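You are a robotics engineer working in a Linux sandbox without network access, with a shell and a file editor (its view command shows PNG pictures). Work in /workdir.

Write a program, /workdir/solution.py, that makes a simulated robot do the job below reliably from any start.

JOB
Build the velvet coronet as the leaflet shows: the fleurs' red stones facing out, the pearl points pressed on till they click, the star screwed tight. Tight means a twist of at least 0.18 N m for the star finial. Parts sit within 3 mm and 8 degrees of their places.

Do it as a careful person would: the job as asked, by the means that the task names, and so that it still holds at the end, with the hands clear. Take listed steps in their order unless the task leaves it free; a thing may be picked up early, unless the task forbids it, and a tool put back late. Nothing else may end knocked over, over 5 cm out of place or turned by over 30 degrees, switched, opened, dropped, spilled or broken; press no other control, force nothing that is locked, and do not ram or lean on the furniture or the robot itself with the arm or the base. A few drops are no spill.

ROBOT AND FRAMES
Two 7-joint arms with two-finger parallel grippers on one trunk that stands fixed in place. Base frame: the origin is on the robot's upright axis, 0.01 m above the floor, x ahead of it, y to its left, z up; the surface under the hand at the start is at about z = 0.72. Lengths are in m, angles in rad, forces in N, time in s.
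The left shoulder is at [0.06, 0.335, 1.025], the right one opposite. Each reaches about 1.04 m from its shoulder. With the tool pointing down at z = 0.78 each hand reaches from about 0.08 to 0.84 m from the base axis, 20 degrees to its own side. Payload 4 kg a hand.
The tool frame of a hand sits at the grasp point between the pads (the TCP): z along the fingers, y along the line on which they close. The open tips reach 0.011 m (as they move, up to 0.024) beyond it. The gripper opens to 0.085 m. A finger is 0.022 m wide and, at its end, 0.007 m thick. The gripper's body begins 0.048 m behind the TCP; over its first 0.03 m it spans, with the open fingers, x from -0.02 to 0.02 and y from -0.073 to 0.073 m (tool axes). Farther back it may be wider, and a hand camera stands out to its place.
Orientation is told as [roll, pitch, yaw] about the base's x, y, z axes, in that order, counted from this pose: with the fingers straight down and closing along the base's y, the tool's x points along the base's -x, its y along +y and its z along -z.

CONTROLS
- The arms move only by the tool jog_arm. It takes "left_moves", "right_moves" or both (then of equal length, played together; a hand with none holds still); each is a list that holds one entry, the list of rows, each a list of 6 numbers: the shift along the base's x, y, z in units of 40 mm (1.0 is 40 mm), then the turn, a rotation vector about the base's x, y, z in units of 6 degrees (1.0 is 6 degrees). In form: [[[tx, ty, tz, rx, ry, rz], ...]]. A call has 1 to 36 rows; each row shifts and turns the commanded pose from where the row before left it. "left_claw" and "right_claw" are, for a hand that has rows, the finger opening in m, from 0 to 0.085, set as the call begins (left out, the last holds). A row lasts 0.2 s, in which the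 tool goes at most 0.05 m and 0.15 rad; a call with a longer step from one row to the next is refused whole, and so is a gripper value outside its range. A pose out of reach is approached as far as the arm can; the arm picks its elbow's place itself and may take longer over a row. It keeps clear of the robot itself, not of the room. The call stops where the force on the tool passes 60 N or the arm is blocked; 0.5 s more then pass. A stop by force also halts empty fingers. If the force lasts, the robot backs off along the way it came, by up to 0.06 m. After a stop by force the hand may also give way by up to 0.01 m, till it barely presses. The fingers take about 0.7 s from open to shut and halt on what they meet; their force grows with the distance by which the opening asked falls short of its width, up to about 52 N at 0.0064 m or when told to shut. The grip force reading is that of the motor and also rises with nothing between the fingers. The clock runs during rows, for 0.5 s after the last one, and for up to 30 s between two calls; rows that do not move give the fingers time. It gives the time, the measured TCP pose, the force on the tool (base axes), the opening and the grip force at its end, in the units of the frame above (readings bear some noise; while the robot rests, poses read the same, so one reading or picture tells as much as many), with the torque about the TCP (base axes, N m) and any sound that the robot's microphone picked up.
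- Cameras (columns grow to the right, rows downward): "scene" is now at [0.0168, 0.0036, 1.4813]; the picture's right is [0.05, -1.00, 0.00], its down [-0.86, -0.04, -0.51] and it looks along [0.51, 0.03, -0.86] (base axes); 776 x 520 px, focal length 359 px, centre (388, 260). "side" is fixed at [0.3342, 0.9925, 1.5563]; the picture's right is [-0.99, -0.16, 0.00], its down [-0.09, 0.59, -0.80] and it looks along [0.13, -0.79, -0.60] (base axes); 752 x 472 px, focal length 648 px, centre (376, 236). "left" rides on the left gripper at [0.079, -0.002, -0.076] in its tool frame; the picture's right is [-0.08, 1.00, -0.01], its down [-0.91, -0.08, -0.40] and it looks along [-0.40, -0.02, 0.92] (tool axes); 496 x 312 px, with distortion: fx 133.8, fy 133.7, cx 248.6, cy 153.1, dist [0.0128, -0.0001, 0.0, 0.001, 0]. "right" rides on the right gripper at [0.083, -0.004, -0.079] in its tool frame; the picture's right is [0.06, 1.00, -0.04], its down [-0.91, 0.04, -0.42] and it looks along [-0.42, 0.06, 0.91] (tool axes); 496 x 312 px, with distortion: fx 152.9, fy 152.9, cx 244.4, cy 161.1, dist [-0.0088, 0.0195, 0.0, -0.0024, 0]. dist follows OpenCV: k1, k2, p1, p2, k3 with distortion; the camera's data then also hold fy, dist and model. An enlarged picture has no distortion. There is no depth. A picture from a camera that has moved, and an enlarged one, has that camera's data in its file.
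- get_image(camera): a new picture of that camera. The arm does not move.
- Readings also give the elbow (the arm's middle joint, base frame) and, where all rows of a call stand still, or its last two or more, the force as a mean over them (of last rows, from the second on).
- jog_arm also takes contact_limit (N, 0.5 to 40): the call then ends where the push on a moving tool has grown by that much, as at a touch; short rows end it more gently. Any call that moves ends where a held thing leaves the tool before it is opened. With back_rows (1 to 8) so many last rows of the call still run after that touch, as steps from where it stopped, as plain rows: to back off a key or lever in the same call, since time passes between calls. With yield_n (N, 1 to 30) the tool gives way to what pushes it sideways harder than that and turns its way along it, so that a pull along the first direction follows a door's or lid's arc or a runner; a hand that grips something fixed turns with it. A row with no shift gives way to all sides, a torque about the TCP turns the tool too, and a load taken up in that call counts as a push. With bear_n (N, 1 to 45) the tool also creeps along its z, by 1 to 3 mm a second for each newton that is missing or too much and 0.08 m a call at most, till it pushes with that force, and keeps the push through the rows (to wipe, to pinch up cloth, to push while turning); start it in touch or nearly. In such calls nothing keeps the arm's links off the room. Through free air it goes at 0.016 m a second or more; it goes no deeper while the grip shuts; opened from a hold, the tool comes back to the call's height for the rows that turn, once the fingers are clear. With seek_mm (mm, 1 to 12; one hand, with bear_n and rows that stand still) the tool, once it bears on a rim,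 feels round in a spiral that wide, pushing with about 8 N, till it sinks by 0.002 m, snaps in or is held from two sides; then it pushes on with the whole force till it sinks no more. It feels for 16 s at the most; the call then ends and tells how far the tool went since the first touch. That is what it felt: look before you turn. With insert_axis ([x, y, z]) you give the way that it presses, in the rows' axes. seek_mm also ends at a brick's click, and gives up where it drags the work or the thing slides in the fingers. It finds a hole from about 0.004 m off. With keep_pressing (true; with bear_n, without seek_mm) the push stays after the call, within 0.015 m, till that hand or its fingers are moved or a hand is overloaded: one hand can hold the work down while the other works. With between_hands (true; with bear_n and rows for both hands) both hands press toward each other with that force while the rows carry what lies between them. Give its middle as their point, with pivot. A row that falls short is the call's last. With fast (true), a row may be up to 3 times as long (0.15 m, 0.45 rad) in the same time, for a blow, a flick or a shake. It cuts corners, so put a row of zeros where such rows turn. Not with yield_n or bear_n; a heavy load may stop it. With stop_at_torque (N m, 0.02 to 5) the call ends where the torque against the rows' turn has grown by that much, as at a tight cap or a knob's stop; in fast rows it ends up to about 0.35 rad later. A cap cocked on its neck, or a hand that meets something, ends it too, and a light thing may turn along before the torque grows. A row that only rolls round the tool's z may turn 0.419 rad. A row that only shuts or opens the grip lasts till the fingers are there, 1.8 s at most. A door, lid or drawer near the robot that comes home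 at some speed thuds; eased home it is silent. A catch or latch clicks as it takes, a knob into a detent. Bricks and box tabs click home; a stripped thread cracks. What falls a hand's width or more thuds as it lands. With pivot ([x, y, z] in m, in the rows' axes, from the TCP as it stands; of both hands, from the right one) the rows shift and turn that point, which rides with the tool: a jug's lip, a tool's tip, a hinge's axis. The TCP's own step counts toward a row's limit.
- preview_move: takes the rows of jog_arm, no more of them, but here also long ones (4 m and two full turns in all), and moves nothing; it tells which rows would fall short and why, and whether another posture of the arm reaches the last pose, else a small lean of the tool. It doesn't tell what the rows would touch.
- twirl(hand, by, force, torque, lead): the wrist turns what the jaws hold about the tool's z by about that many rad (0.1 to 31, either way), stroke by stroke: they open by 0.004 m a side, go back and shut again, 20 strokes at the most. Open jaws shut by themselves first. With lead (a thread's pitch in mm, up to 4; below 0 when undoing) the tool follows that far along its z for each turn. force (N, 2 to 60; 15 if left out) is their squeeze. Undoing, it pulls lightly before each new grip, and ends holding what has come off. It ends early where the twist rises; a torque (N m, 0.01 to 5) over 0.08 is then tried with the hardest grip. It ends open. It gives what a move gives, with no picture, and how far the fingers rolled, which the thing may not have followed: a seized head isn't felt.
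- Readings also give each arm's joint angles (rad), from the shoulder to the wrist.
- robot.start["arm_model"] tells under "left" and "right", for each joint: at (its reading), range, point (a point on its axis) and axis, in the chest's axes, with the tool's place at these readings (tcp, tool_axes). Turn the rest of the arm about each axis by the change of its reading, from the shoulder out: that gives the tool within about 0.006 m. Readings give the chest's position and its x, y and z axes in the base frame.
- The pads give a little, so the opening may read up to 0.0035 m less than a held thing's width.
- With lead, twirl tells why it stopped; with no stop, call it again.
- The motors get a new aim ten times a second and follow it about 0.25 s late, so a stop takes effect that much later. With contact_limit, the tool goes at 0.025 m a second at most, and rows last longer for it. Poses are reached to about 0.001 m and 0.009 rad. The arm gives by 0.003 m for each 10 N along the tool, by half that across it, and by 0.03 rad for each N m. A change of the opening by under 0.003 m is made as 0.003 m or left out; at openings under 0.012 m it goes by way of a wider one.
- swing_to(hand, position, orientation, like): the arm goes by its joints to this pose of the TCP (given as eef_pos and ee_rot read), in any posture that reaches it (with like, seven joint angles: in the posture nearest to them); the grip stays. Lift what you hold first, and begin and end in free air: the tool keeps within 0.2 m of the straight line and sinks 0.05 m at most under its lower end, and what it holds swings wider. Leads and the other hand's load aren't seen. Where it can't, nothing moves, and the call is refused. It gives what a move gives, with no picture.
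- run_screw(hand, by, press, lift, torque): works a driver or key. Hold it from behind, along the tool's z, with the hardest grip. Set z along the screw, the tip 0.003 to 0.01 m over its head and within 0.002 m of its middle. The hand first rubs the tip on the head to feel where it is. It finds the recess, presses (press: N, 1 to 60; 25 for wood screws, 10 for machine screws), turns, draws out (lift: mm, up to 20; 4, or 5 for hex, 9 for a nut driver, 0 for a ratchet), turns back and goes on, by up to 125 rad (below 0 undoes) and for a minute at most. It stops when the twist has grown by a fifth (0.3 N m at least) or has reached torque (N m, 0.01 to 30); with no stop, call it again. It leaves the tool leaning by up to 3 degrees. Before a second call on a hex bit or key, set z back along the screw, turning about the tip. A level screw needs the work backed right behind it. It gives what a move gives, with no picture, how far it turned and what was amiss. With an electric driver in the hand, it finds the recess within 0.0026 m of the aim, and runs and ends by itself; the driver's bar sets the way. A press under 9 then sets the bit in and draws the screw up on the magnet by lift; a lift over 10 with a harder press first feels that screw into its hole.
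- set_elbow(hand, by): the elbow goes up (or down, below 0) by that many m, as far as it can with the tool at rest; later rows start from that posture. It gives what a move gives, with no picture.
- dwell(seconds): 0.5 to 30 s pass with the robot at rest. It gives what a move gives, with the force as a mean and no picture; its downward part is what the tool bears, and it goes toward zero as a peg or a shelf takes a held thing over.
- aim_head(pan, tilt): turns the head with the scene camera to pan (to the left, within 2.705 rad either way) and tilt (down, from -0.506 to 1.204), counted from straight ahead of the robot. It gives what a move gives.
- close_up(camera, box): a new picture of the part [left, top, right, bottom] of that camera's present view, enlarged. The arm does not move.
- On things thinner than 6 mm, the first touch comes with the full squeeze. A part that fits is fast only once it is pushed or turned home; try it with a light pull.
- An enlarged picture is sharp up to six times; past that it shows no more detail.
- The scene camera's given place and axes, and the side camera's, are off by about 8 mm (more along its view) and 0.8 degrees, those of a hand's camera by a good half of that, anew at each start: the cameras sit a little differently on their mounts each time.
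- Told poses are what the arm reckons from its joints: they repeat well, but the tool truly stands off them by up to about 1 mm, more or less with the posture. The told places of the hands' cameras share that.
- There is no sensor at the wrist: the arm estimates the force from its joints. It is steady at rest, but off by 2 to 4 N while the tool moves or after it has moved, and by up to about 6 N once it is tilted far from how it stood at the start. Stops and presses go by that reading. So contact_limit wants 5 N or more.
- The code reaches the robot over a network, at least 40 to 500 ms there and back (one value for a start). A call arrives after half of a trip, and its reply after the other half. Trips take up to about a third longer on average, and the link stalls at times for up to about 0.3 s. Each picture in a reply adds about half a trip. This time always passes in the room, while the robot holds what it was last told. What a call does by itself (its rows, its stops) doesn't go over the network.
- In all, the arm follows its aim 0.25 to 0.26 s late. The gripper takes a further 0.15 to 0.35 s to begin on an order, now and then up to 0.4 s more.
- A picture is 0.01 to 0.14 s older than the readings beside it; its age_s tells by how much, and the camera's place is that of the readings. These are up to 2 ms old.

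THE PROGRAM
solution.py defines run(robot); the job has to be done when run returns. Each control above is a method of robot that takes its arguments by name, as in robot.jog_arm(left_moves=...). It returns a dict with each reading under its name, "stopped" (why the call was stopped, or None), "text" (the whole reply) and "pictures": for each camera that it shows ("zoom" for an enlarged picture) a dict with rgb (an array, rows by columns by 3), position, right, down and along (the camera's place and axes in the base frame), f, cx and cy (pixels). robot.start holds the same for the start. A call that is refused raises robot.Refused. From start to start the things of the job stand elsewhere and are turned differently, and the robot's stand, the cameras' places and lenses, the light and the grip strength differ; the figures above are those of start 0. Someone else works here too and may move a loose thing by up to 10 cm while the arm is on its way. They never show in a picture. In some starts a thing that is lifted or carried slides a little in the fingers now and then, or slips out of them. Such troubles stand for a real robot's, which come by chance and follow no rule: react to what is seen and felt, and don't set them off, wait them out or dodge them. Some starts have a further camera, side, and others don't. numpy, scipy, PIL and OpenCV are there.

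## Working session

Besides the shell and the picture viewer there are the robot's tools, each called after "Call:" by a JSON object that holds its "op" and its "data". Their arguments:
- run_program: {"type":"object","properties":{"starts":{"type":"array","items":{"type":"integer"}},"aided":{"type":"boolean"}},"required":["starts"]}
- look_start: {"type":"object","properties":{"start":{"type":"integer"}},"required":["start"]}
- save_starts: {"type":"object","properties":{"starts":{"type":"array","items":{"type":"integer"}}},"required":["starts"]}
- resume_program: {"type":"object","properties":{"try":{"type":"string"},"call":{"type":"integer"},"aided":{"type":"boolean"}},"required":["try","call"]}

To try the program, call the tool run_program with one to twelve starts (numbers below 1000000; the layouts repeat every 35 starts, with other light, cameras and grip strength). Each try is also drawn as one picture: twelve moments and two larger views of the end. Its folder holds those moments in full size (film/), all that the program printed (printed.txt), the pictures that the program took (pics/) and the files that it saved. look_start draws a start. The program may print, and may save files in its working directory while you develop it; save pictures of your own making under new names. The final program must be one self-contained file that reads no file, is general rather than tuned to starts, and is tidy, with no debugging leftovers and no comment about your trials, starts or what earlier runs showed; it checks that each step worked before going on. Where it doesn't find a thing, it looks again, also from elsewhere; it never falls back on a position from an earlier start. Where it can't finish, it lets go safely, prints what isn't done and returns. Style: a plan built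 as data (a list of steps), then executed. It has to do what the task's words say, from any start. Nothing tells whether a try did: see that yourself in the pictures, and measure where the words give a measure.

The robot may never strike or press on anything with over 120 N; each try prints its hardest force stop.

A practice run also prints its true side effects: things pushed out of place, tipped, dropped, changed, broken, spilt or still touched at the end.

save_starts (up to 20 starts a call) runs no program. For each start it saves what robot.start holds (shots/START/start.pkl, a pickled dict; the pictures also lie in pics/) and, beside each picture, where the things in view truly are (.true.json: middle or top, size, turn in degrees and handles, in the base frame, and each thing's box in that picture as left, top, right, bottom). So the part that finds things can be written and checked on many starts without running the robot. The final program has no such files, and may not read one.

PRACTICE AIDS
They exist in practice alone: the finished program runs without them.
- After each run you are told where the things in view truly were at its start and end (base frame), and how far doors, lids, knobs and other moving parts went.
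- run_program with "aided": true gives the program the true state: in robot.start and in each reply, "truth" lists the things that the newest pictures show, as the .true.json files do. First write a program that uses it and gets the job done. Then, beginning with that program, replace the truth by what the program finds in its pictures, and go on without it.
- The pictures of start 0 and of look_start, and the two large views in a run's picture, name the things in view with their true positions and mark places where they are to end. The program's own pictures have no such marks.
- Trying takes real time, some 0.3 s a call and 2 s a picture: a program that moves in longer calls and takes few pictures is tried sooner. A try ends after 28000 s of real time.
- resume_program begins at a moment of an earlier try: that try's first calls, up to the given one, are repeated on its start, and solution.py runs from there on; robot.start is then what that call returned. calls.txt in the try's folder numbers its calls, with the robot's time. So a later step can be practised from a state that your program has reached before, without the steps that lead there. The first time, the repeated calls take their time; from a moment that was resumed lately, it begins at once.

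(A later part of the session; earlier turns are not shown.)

View /workdir/view/a.png

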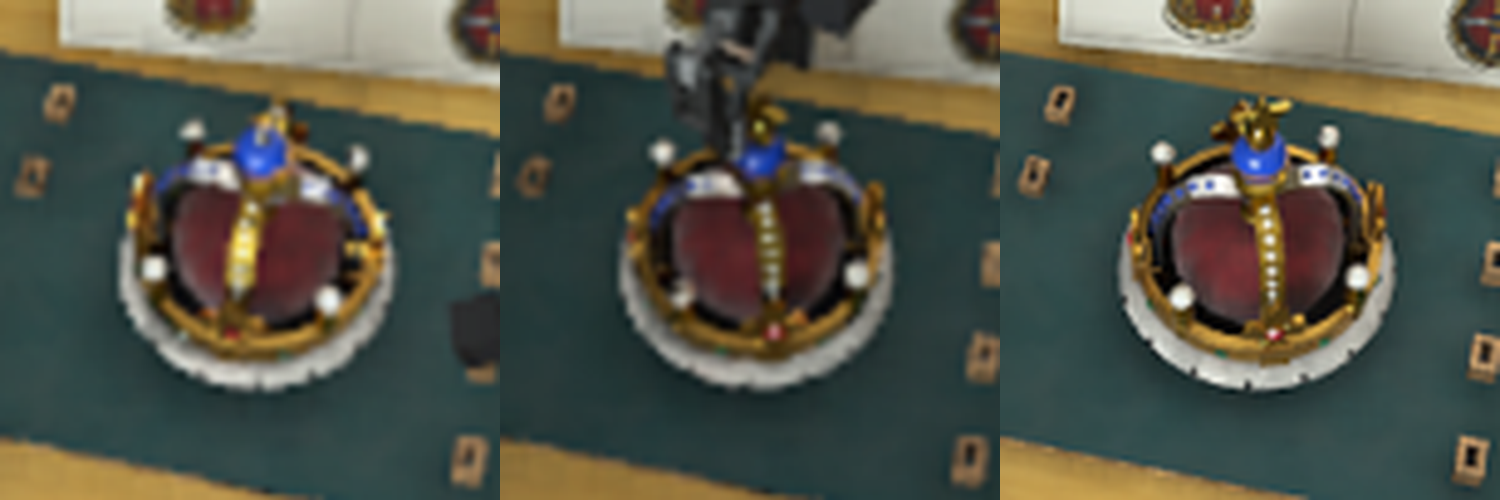

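```bash
cd /workdir; grep " thread " runs/0[34]*/trace.txt | cut -c1-140 | sed 's/runs\///; s/trace.txt://' | awk '{print}' | tail -130
```

```text
039_start30/[542]  thread True lag (0.4 0.5 2.0 0.2 -0.1 0.0) F (-1.7 0.0 -6.2) band e(1.3 0.4 0.3) t0/0
039_start56/[549]  thread True lag (0.1 0.0 2.4 -0.0 -0.2 0.0) F (-0.6 -0.3 -4.0) band e(0.8 -0.3 1.3) t0/0
039_start57/[552]  thread True lag (0.7 -1.4 2.5 -0.0 -0.1 0.0) F (1.8 0.7 -4.7) band e(0.6 -2.0 0.7) t0/0
039_start62/[659]  thread True lag (0.0 0.0 2.5 -0.1 -0.2 0.0) F (0.4 -3.2 -2.3) band e(0.1 -1.0 1.1) t0/0
039_start65/[566]  thread True lag (-0.1 1.3 1.9 -0.1 -0.2 0.1) F (0.7 -0.1 -2.3) band e(0.2 1.4 1.1) t0/0
040_start100/[523]  thread True lag (0.1 0.1 2.4 -0.0 -0.1 0.0) F (0.1 -1.6 -5.7) band t0
040_start55/[623]  thread True lag (0.6 0.8 1.9 -0.4 -0.3 0.2) F (0.6 -2.4 -3.1) band t0
040_start58/[615]  thread True lag (0.4 0.5 2.4 0.3 -0.1 -0.0) F (-1.3 -2.3 -4.1) band t0
040_start59/[564]  thread True lag (0.0 0.0 2.4 0.0 0.0 0.0) F (1.0 1.0 -3.4) band t0
040_start60/[563]  thread True lag (0.0 0.0 2.5 0.1 -0.1 0.0) F (0.0 -0.9 -2.9) band t0
040_start63/[640]  thread True lag (-0.1 0.0 2.5 -0.1 -0.3 0.2) F (-2.4 0.8 -1.7) band t0
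040_start64/[566]  thread True lag (0.3 0.0 2.3 0.1 -0.1 0.3) F (1.9 0.8 -3.0) band t0
040_start66/[639]  thread True lag (0.7 1.4 2.1 -0.0 -0.2 -0.1) F (-1.4 -1.4 -3.6) band t0
040_start67/[535]  thread True lag (0.1 -0.1 2.4 -0.0 -0.1 0.0) F (0.7 -0.6 -5.6) band t0
040_start97/[546]  thread True lag (0.0 0.0 2.4 -0.1 -0.1 -0.1) F (-0.8 0.1 -2.4) band t0
042_start111/[538]  thread True lag (0.0 0.0 2.5 -0.0 -0.1 0.1) F (1.0 -0.6 -3.5) band t0
042_start112/[520]  thread True lag (0.1 0.1 2.4 0.0 0.1 0.0) F (-1.0 1.5 -4.9) band t0
042_start113/[597]  thread True lag (0.0 -0.1 2.4 -0.0 -0.1 0.0) F (1.3 -2.3 -3.6) band t0
042_start114/[549]  thread True lag (0.1 0.1 2.4 -0.1 -0.1 -0.1) F (0.5 0.9 -2.9) band t0
042_start115/[551]  thread True lag (0.0 0.1 2.5 0.0 -0.0 0.0) F (0.4 0.9 0.0) band t0
042_start116/[630]  thread True lag (0.0 0.0 2.5 0.1 0.1 0.0) F (-0.3 2.0 -1.6) band t0
042_start117/[630]  thread True lag (0.0 0.0 2.4 0.0 0.0 0.0) F (0.9 0.5 -2.7) band t0
042_start118/[529]  thread True lag (-1.0 -0.1 1.8 -0.1 -0.2 0.1) F (-0.8 -1.6 -3.4) band t0
042_start119/[634]  thread True lag (-0.1 0.0 2.5 0.0 -0.2 0.1) F (-0.6 1.5 -3.4) band t0
042_start121/[627]  thread False lag (-0.6 -1.2 0.5 0.1 -0.2 -0.0) F (1.3 1.7 -3.8) band t0
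042_start121/[634]  thread True lag (0.0 -0.3 1.2 0.2 -0.2 -0.1) F (0.3 3.2 -4.4) band t0
042_start122/[535]  thread True lag (0.0 -0.1 2.5 0.2 -0.1 -0.1) F (4.0 0.9 -4.0) band t0
```

```bash
cd /workdir && cat src/d_rig.py | sed -n '95,268p'
```

```text
    @property
    def hold(self):
        """The grip as the load now sits in the fingers."""
        return replace(self.grip, frame=inverse(self.load.local))

    @property
    def has_lost_hold(self):
        return bool(self.load) and self.gripped_at - self.opening > max(2 * MM, 0.12 * self.gripped_at)

    def wariness(self, tool):
        """A cost for tool poses like those at which something has gone wrong in this step."""
        return 3 * sum(close(shift(z=(tool - bad)[2, 3]) @ bad, tool, 0.045, 10 * DEG) for bad in self.setbacks)

    def room(self, roll):
        """How far the wrist can turn clockwise from this roll."""
        return MOST_ROLL - SIDE[self.hand] * roll

    def correct(self, offset):
        """Takes note of how far the tool truly stands off its readings."""
        self.aim, self.offset = pose(offset - self.offset) @ self.aim, offset

    def links(self):
        """Points on the forearm and on the upper arm."""
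        joints = [apply(self.pose, (0, 0, -WRIST)), self.reading("elbow"), shoulder(self.hand)]
        return [np.concatenate(np.linspace(a, b, 8)[:, None] + ball(0.05, 0, "robot", 8).points)
                for a, b in zip(joints, joints[1:])]

    def solids(self):
        opening = self.grip.width + 2.5 * MM if self.load else self.opening
        boxes = hand_boxes(opening, opening) + [[-0.5 * MM], [0.5 * MM]]
        return (placed(self.pose, [block(*box.T, "robot") for box in boxes])
                + [Solid(link, "robot") for link in self.links()])

    def can_follow(self, path):
        rows = rows_of([self.aim, *path[::-(len(path) // 36 + 1)][::-1]])
        return "fall short" not in self.rig.call("preview_move", **{f"{self.hand}_moves": [rows.tolist()]})["text"]

    def follow(self, path, opening=None, pressing=False, **options):
        """Takes the tool through these poses, one a row, and tells whether something stopped it."""
        if opening is not None:
            options[f"{self.hand}_claw"] = float(min(opening, WIDE_OPEN))
        for done in range(0, len(path), 36):
            poses = [self.aim, *path[done:done + 36]]
            rows = rows_of(poses)
            reply = self.rig.call("jog_arm", **{f"{self.hand}_moves": [rows.tolist()]}, **options)
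            reached = self.pose
            astray = not pressing and not close(poses[-1], reached, 4 * MM, 3 * DEG)
            if reply["stopped"]:
                line = [moved(start, row * ROW * i / 10) for start, row in zip(poses, rows) for i in range(11)]
                nearest = min(line, key=lambda tool: length(difference(tool, reached) / ROW))
                self.aim = nearest if "row's line" in reply["stopped"] else reached
            elif "out of reach" in reply["text"] or astray and length(self.reading("force")) < 7:
                self.aim = reached
            else:
                self.aim = moved(poses[-1], (0 if pressing else 0.3) * difference(poses[-1], reached))
            if self.has_lost_hold or self.other.has_lost_hold:
                raise Trouble("the part has slipped")
            if reply["stopped"]:
                return True
            if astray:
                raise Trouble(f"the {self.hand} hand has not reached its goal")
        return False

    def slide(self, goal, step=0.012, **options):
        """Takes the tool straight to a pose near by, and tells whether something stopped it."""
        way = difference(self.aim, goal)
        count = int(max(length(way[:3]) / step, length(way[3:]) / 0.1)) + 1
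        return self.follow([moved(self.aim, way * (i + 1) / count) for i in range(count)], **options)

    def feel(self, goal, force=10.0, step=3 * MM):
        """Takes the tool slowly toward a pose, and tells whether it has touched something on the way."""
        return self.slide(goal, step, pressing=True, contact_limit=force)

    def bear(self, force, done=lambda: False):
        """Presses straight down, harder and harder. The arm gives outward too, so its aim leans against that.

        An arm that has given very far counts as blocked, so that last part of the way is gone at once.
        """
        spot, idle = self.pose, self.reading("force")
        lean = np.r_[0.3 * unit((shoulder(self.hand) - spot[:3, 3])[:2]), -1, 0, 0, 0]
        depth, push = 0, np.zeros(3)
        while push[2] < force - 2 and depth < MOST_GIVE and (spot - self.pose)[2, 3] < 4 * MM and not done():
            deeper = depth + min(force - push[2], 7) * GIVE
            depth = deeper if deeper < MOST_GIVE else max(deeper, depth * force / max(push[2], 0.6 * force))
            if self.slide(moved(shift(z=(self.pose - spot)[2, 3]) @ spot, lean * depth), 3 * MM, pressing=True):
                break
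            push, lean = self.reading("force") - idle, difference(self.pose, self.aim)
            lean[:2] += 0.5 * GIVE * push[:2]
            lean /= max(-lean[2], 0.7 * depth)

    def ease(self):
        """Stops pressing."""
        self.slide(self.pose, 6 * MM, pressing=True)

    def set_fingers(self, opening):
        self.follow([self.aim] * 3, opening, pressing=True)

    def take(self, part, grip):
        """Takes note of a part that the fingers have shut on, and so brought to the middle."""
        aside = (inverse(self.pose) @ part.pose @ grip.frame)[1, 3]
        part.put(pose(-aside * self.pose[:3, 1]) @ part.pose, self)
        self.load, self.grip, self.gripped_at = part, grip, self.opening

    def release(self, opening, frame, carrier=None):
        """Lets go of the load, which then has this pose."""
        self.load.put(frame, carrier)
        self.load = None
        self.ease()
        self.set_fingers(opening)

    def withdraw(self):
        self.slide(self.aim @ shift(z=-BACK_OFF))


class Camera:
    def __init__(self, rig, name, picture):
        self.rig, self.name = rig, name
        self.arm = rig.arms.get(name)
        self.whole = View(picture)
        self.mount = inverse(self.arm.pose) @ self.whole.told if self.arm else self.whole.told
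        self.correction = np.eye(4)

    @property
    def pose(self):
        return (self.arm.pose if self.arm else np.eye(4)) @ self.mount @ self.correction

    def look(self, points, tiles=(1, 1)):
        """An enlarged view of these points, pieced together from so many pictures across and down."""
        size, tiles = self.whole.size, np.array(tiles)
        pixels = np.clip(self.whole.pixels(apply(inverse(self.pose), points)), 0, size)
        low, high = pixels.min(0), pixels.max(0)
        box = np.minimum(np.ceil(size * max(*((high - low) / tiles + 2) / size, 1 / 6)), size)
        tiles = np.clip(np.ceil((high - low - 2) / (box - 2)), 1, tiles).astype(int)
        first = np.rint((low + high - (box - 2) * tiles) / 2 - 1)
        corners = [np.clip(first + (box - 2) * index, 0, size - box) for index in np.ndindex(*tiles)]
        replies = [self.rig.call("close_up", camera=self.name, box=[int(edge) for edge in (*corner, *corner + box)])
                   for corner in corners]
        view = View(pieced([reply["pictures"]["zoom"] for reply in replies]),
                    [solid for arm in self.rig.arms.values() for solid in arm.solids()])
        return self.corrected(view)

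    def corrected(self, view):
        view.pose = pose(self.arm.offset if self.arm else 0) @ view.told @ self.correction
        return view


class Rig:
    """The robot with its latest readings and the sounds that it has heard."""

    def __init__(self, robot):
        self.robot = robot
        self.readings = dict(robot.start)
        self.sounds = []
        self.arms = {hand: Arm(self, hand) for hand in HANDS}
        self.cameras = {name: Camera(self, name, robot.start["pictures"][name]) for name in ("scene", *HANDS)}

    def call(self, control, **arguments):
        try:
            reply = getattr(self.robot, control)(**arguments)
        except self.robot.Refused as refusal:
            raise Trouble(f"{control} was refused: {refusal}") from refusal
        self.readings.update(reply)
        if reply.get("heard"):
            self.sounds.append(str(reply["heard"]))
        return reply

    def start_afresh(self):
        self.sounds.clear()
        for arm in self.arms.values():
            arm.setbacks.clear()

    def has_heard(self, sound):
        return any(sound in heard for heard in self.sounds)
```

```bash
cd /workdir && for f in runs/039_*/trace.txt runs/04[02]_*/trace.txt; do echo -n "${f:5:12} "; grep -B1 " thread " $f | grep -v '^--' | sed 's/yaw.*//; s/band.*//' | tr '\n' ' '; grep " twist 12" $f | tail -1 | sed 's/.* z / end /; s/yaw.*//'; echo; done | grep twist; ls dev/*.py | tr '\n' ' '
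```

```text
039_start30/ [541]  twist 20.00 did 19.88 z 147.21  [542]  thread True lag (0.4 0.5 2.0 0.2 -0.1 0.0) F (-1.7 0.0 -6.2)   end 140.46 
039_start56/ [548]  twist 20.00 did 19.88 z 146.28  [549]  thread True lag (0.1 0.0 2.4 -0.0 -0.2 0.0) F (-0.6 -0.3 -4.0)   end 140.20 
039_start57/ [551]  twist 20.00 did 19.88 z 144.89  [552]  thread True lag (0.7 -1.4 2.5 -0.0 -0.1 0.0) F (1.8 0.7 -4.7)   end 140.47 
039_start62/ [658]  twist 20.00 did 20.11 z 146.60  [659]  thread True lag (0.0 0.0 2.5 -0.1 -0.2 0.0) F (0.4 -3.2 -2.3)   end 140.40 
039_start65/ [565]  twist 20.00 did 19.82 z 146.38  [566]  thread True lag (-0.1 1.3 1.9 -0.1 -0.2 0.1) F (0.7 -0.1 -2.3)   end 139.92 
040_start100 [522]  twist 20.00 did 20.05 z 146.75  [523]  thread True lag (0.1 0.1 2.4 -0.0 -0.1 0.0) F (0.1 -1.6 -5.7)   end 140.27 
040_start55/ [622]  twist 20.00 did 19.88 z 146.21  [623]  thread True lag (0.6 0.8 1.9 -0.4 -0.3 0.2) F (0.6 -2.4 -3.1)   end 141.00 
040_start58/ [614]  twist 20.00 did 20.00 z 145.51  [615]  thread True lag (0.4 0.5 2.4 0.3 -0.1 -0.0) F (-1.3 -2.3 -4.1)   end 140.64 
040_start59/ [563]  twist 20.00 did 19.77 z 145.06  [564]  thread True lag (0.0 0.0 2.4 0.0 0.0 0.0) F (1.0 1.0 -3.4)   end 140.35 
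040_start60/ [562]  twist 20.00 did 19.88 z 144.74  [563]  thread True lag (0.0 0.0 2.5 0.1 -0.1 0.0) F (0.0 -0.9 -2.9)   end 140.25 
040_start63/ [639]  twist 20.00 did 19.88 z 144.52  [640]  thread True lag (-0.1 0.0 2.5 -0.1 -0.3 0.2) F (-2.4 0.8 -1.7)   end 140.01 
040_start64/ [565]  twist 20.00 did 19.71 z 145.48  [566]  thread True lag (0.3 0.0 2.3 0.1 -0.1 0.3) F (1.9 0.8 -3.0)   end 140.30 
040_start66/ [638]  twist 20.00 did 20.23 z 146.23  [639]  thread True lag (0.7 1.4 2.1 -0.0 -0.2 -0.1) F (-1.4 -1.4 -3.6)   end 140.20 
040_start67/ [534]  twist 20.00 did 19.88 z 146.45  [535]  thread True lag (0.1 -0.1 2.4 -0.0 -0.1 0.0) F (0.7 -0.6 -5.6)   end 139.93 
040_start97/ [545]  twist 20.00 did 20.34 z 146.41  [546]  thread True lag (0.0 0.0 2.4 -0.1 -0.1 -0.1) F (-0.8 0.1 -2.4)   end 140.10 
042_start111 [537]  twist 20.00 did 19.82 z 146.46  [538]  thread True lag (0.0 0.0 2.5 -0.0 -0.1 0.1) F (1.0 -0.6 -3.5)   end 140.23 
042_start112 [519]  twist 20.00 did 19.88 z 144.60  [520]  thread True lag (0.1 0.1 2.4 0.0 0.1 0.0) F (-1.0 1.5 -4.9)   end 140.65 
042_start113 [596]  twist 20.00 did 19.60 z 146.46  [597]  thread True lag (0.0 -0.1 2.4 -0.0 -0.1 0.0) F (1.3 -2.3 -3.6)   end 140.41 
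042_start114 [548]  twist 20.00 did 20.17 z 146.41  [549]  thread True lag (0.1 0.1 2.4 -0.1 -0.1 -0.1) F (0.5 0.9 -2.9)   end 140.81 
042_start115 [550]  twist 20.00 did 19.71 z 146.20  [551]  thread True lag (0.0 0.1 2.5 0.0 -0.0 0.0) F (0.4 0.9 0.0)   end 140.30 
042_start116 [629]  twist 20.00 did 19.94 z 145.21  [630]  thread True lag (0.0 0.0 2.5 0.1 0.1 0.0) F (-0.3 2.0 -1.6)   end 135.51 
042_start117 [629]  twist 20.00 did 19.88 z 145.17  [630]  thread True lag (0.0 0.0 2.4 0.0 0.0 0.0) F (0.9 0.5 -2.7)   end 140.37 
042_start118 [528]  twist 20.00 did 19.88 z 144.93  [529]  thread True lag (-1.0 -0.1 1.8 -0.1 -0.2 0.1) F (-0.8 -1.6 -3.4)   end 140.73 
042_start119 [633]  twist 20.00 did 19.71 z 145.69  [634]  thread True lag (-0.1 0.0 2.5 0.0 -0.2 0.1) F (-0.6 1.5 -3.4)   end 140.68 
042_start121 [626]  twist 20.00 did 20.11 z 144.85  [627]  thread False lag (-0.6 -1.2 0.5 0.1 -0.2 -0.0) F (1.3 1.7 -3.8)  [633]  twist 20.00 did 19.82 z 144.75  [634]  thread True lag (0.0 -0.3 1.2 0.2 -0.2 -0.1) F (0.3 3.2 -4.4)   end 141.41 
042_start122 [534]  twist 20.00 did 19.94 z 146.89  [535]  thread True lag (0.0 -0.1 2.5 0.2 -0.1 -0.1) F (4.0 0.9 -4.0)   end 140.20 
dev/a1.py dev/a2.py dev/a3.py dev/ba0.py dev/c1.py dev/cache1.py dev/d1.py dev/d2.py dev/d3.py dev/d4.py dev/devlib.py dev/e22.py dev/e22b.py dev/e22c.py dev/e22d.py dev/e23.py dev/e24.py dev/e25.py dev/e26.py dev/e27.py dev/e28.py dev/e29.py dev/e30.py dev/e31.py dev/e32.py dev/e33.py dev/e34.py dev/e35.py dev/e36.py dev/e37.py dev/e38.py dev/e39.py dev/e40.py dev/e41.py dev/e42.py dev/e43.py dev/f1.py dev/g1.py dev/i9.py dev/k1.py dev/k2.py dev/k3.py dev/k4.py dev/k5.py dev/k6.py dev/k7.py dev/m1.py dev/m2.py dev/m3.py dev/m4.py dev/m5.py dev/m6.py dev/m7.py dev/mkstates.py dev/o1.py dev/p1.py dev/p2.py dev/p3.py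 dev/pic.py dev/q1.py dev/q10.py dev/q2.py dev/q3.py dev/q4.py dev/q5.py dev/q6.py dev/q7.py dev/q8.py dev/q9.py dev/r1.py dev/r2.py dev/r3.py dev/r4.py dev/r5.py dev/raw.py dev/rp.py dev/s1.py dev/s2.py dev/s3.py dev/s4.py dev/s5.py dev/s6.py dev/s7.py dev/shelf.py dev/st.py dev/sub.py dev/sv.py dev/t1.py dev/t2.py dev/v1.py dev/x1.py dev/x2.py dev/x3.py dev/x4.py dev/x5.py dev/x6.py dev/x7.py dev/x8.py dev/x_drop.py dev/x_rack.py dev/x_star.py dev/x_tips.py dev/xhead.py dev/xlib.py dev/z_dev.py dev/z_trace.py 
```

```bash
cd /workdir && sed -n '/STEP the star/,$p' runs/042_start116/trace.txt | cut -c1-170 | tail -62; cat dev/x_star.py; grep -h "thread\|pull\|twist" runs/03[678]_*/trace.txt runs/03[678]_*/printed.txt | cut -c1-170 | head -60
```

```text
[582]  gripped 21.80 (-0.6 0.0 0.7 0.1 0.1 -0.1)
[583]  laying right shift tilt19 w21 open29 cost 8.3 (-210.0 -100.0 8.7)
[598]  inspect star (-210.3 -100.2 7.7) 0.59 t100
[601]  confirm (0.2 0.2 -0.6 0.1 -0.1 -0.3) 0.68 low 0.68 t100
[601]  close_in left pass tilt13 w20 open28 cost 4.7
[603]  gripped 21.10 (-0.9 -0.8 0.0 -0.1 -0.1 0.1)
[604]  hand_over (-200.0 -70.0 90.0)
[610]  confirm (0.7 -0.5 0.1 -0.6 -0.5 3.4) 0.48 low 70.42 t44
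[610]  close_in right fit tilt44 w6 open20 cost 0.9
[612]  gripped 6.40 (-0.0 -0.8 0.3 -0.2 -0.1 -0.4)
[624]  aim (0.4 0.1 -0.3 -0.4 -0.6 0.3) band (0.1 0.0 0.1) t0 part t1
[624]  insert right fit tilt1 w6 open20 cost 0.0
[626]   ! jog_arm touch 
[629]  twist 20.00 did 19.94 z 145.21 yaw 159.97 T -0.07 F (-0.1 1.2 11.2) w 6.10 j7 0.59
[630]  thread True lag (0.0 0.0 2.5 0.1 0.1 0.0) F (-0.3 2.0 -1.6) band t0
[630]  inserted (-0.1 0.4 -1.0 0.2 -0.1 -20.0) F (-0.3 2.0 -1.6)
[636]  close_in left fit tilt0 w6 open64 cost inf
[638]  gripped 6.10 (0.0 0.8 -0.1 0.1 0.1 0.1)
[642]  twist 180.00 did 179.92 z 144.56 yaw 159.87 T -0.06 F (-1.1 3.8 18.4) w 6.10 j7 1.61
[646]  close_in left fit tilt0 w6 open64 cost inf
[648]  gripped 6.10 (-0.5 -0.1 -0.6 -0.0 -0.1 0.2)
[652]  twist 180.00 did 180.21 z 144.05 yaw 159.49 T -0.03 F (-1.0 2.1 20.4) w 6.10 j7 1.61
[656]  close_in left fit tilt0 w6 open64 cost inf
[658]  gripped 6.10 (-0.6 -0.3 -0.9 -0.1 0.1 -0.3)
[662]  twist 180.00 did 180.03 z 143.65 yaw 159.69 T -0.19 F (-0.9 1.7 20.2) w 6.10 j7 1.62
[666]  close_in left fit tilt0 w6 open64 cost inf
[668]  gripped 6.10 (-0.1 1.0 0.2 0.1 0.1 -0.5)
[672]  twist 180.00 did 180.03 z 143.45 yaw 159.88 T -0.06 F (-2.7 3.7 19.9) w 6.10 j7 1.61
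[676]  close_in left fit tilt0 w6 open64 cost inf
[678]  gripped 6.10 (-0.4 0.5 -0.5 -0.1 -0.2 -0.5)
[682]  twist 180.00 did 179.80 z 143.23 yaw 160.19 T -0.15 F (0.8 3.7 19.7) w 6.10 j7 1.61
[686]  close_in left fit tilt0 w6 open64 cost inf
[688]  gripped 6.10 (-0.3 0.1 -0.2 0.2 0.0 -0.2)
[692]  twist 180.00 did 179.92 z 142.64 yaw 160.45 T -0.06 F (0.8 3.1 17.6) w 6.10 j7 1.59
[696]  close_in left fit tilt0 w6 open64 cost inf
[698]  gripped 6.10 (-0.5 0.2 0.0 -0.2 0.1 -0.5)
[702]  twist 180.00 did 179.58 z 142.05 yaw 160.99 T -0.17 F (2.3 3.4 19.8) w 6.10 j7 1.58
[706]  close_in left fit tilt0 w6 open64 cost inf
[708]  gripped 6.10 (-1.3 0.3 -0.3 -0.1 -0.2 0.0)
[712]  twist 180.00 did 179.92 z 141.27 yaw 161.01 T -0.19 F (-1.7 4.2 21.0) w 6.10 j7 1.57
[716]  close_in left fit tilt0 w6 open64 cost inf
[718]  gripped 6.10 (-1.0 0.7 0.8 -0.2 -0.1 -0.2)
[722]  twist 180.00 did 179.75 z 141.35 yaw 161.61 T -0.06 F (-3.1 3.1 21.4) w 6.10 j7 1.56
[726]  close_in left fit tilt0 w6 open64 cost inf
[728]  gripped 6.10 (-1.6 0.2 0.5 0.0 -0.1 -0.1)
[732]  twist 180.00 did 179.80 z 141.04 yaw 161.69 T -0.09 F (-4.8 1.8 21.0) w 6.10 j7 1.57
[736]  close_in left fit tilt0 w6 open64 cost inf
[738]  gripped 6.10 (-1.2 0.5 0.7 -0.2 0.1 0.2)
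[742]   ! jog_arm the torque grew by the amount asked 
[742]  twist 180.00 did 173.79 z 140.64 yaw 168.24 T -0.22 F (1.3 0.7 2.1) w 6.10 j7 1.44
[746]  close_in left fit tilt0 w6 open64 cost inf
[748]  gripped 6.10 (-0.7 0.5 0.2 -0.0 -0.1 0.1)
[753]  twist 12.00 did 11.40 z 140.43 yaw 157.07 T 0.17 F (-2.3 1.5 28.0) w 6.40 j7 -1.20
[754]  twist 12.00 did 11.92 z 135.60 yaw 145.15 T 0.22 F (0.0 0.2 21.6) w 6.40 j7 -1.01
[755]  twist 12.00 did 11.63 z 135.60 yaw 133.52 T 0.34 F (-1.2 -0.4 20.2) w 6.70 j7 -0.83
[756]  twist 12.00 did 11.97 z 135.60 yaw 121.55 T 0.46 F (0.2 -1.0 19.7) w 7.00 j7 -0.65
[757]  twist 12.00 did 11.69 z 135.51 yaw 109.86 T 0.59 F (0.2 -0.3 19.9) w 8.30 j7 -0.45
[762]  inplace True 0.43 (-0.3 0.9 -2.1 0.0 -3.3 -2.9) t0
[770]  inplace True 0.30 (0.5 -0.0 0.4 -0.3 0.0 2.5) t0
[770]  inplace True 0.53 (0.1 0.8 0.2 0.3 -0.0 0.3) t0
[770]  inplace True 0.32 (-0.4 -0.2 -0.3 0.2 -0.4 -0.3) t0
[770]  inplace True 0.37 (0.1 -0.6 -0.1 0.1 -0.1 0.0) t0
import numpy as np
def run(robot):
    def show(tag, r):
        t = r.get("truth") or []
        bd = [(x["name"][:4], round(x["centre"][0]*1e3), round(x["centre"][1]*1e3), round(x["centre"][2]*1e3), x.get("tilt")) for x in t if x["name"] in ("coronet band", "star finial")]
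        b=[x for x in t if x['name']=='coronet band'][0]['centre']

        print(tag, np.round(np.array(r["right_eef_pos"])*1e3,1), r["right_force"], r.get("heard") or "", 'STOP' if r["stopped"] else '', *bd)
        return r
    def go(x, y, z, n=1, rz=0, **k):
        return show((x, y, z, rz), robot.jog_arm(right_moves=[[[x/40/n, y/40/n, z/40/n, 0, 0, rz/6/n]]*n], **k))
    show("start", robot.start)
    PLANgrep: runs/03[678]_*/trace.txt: No such file or directory
```

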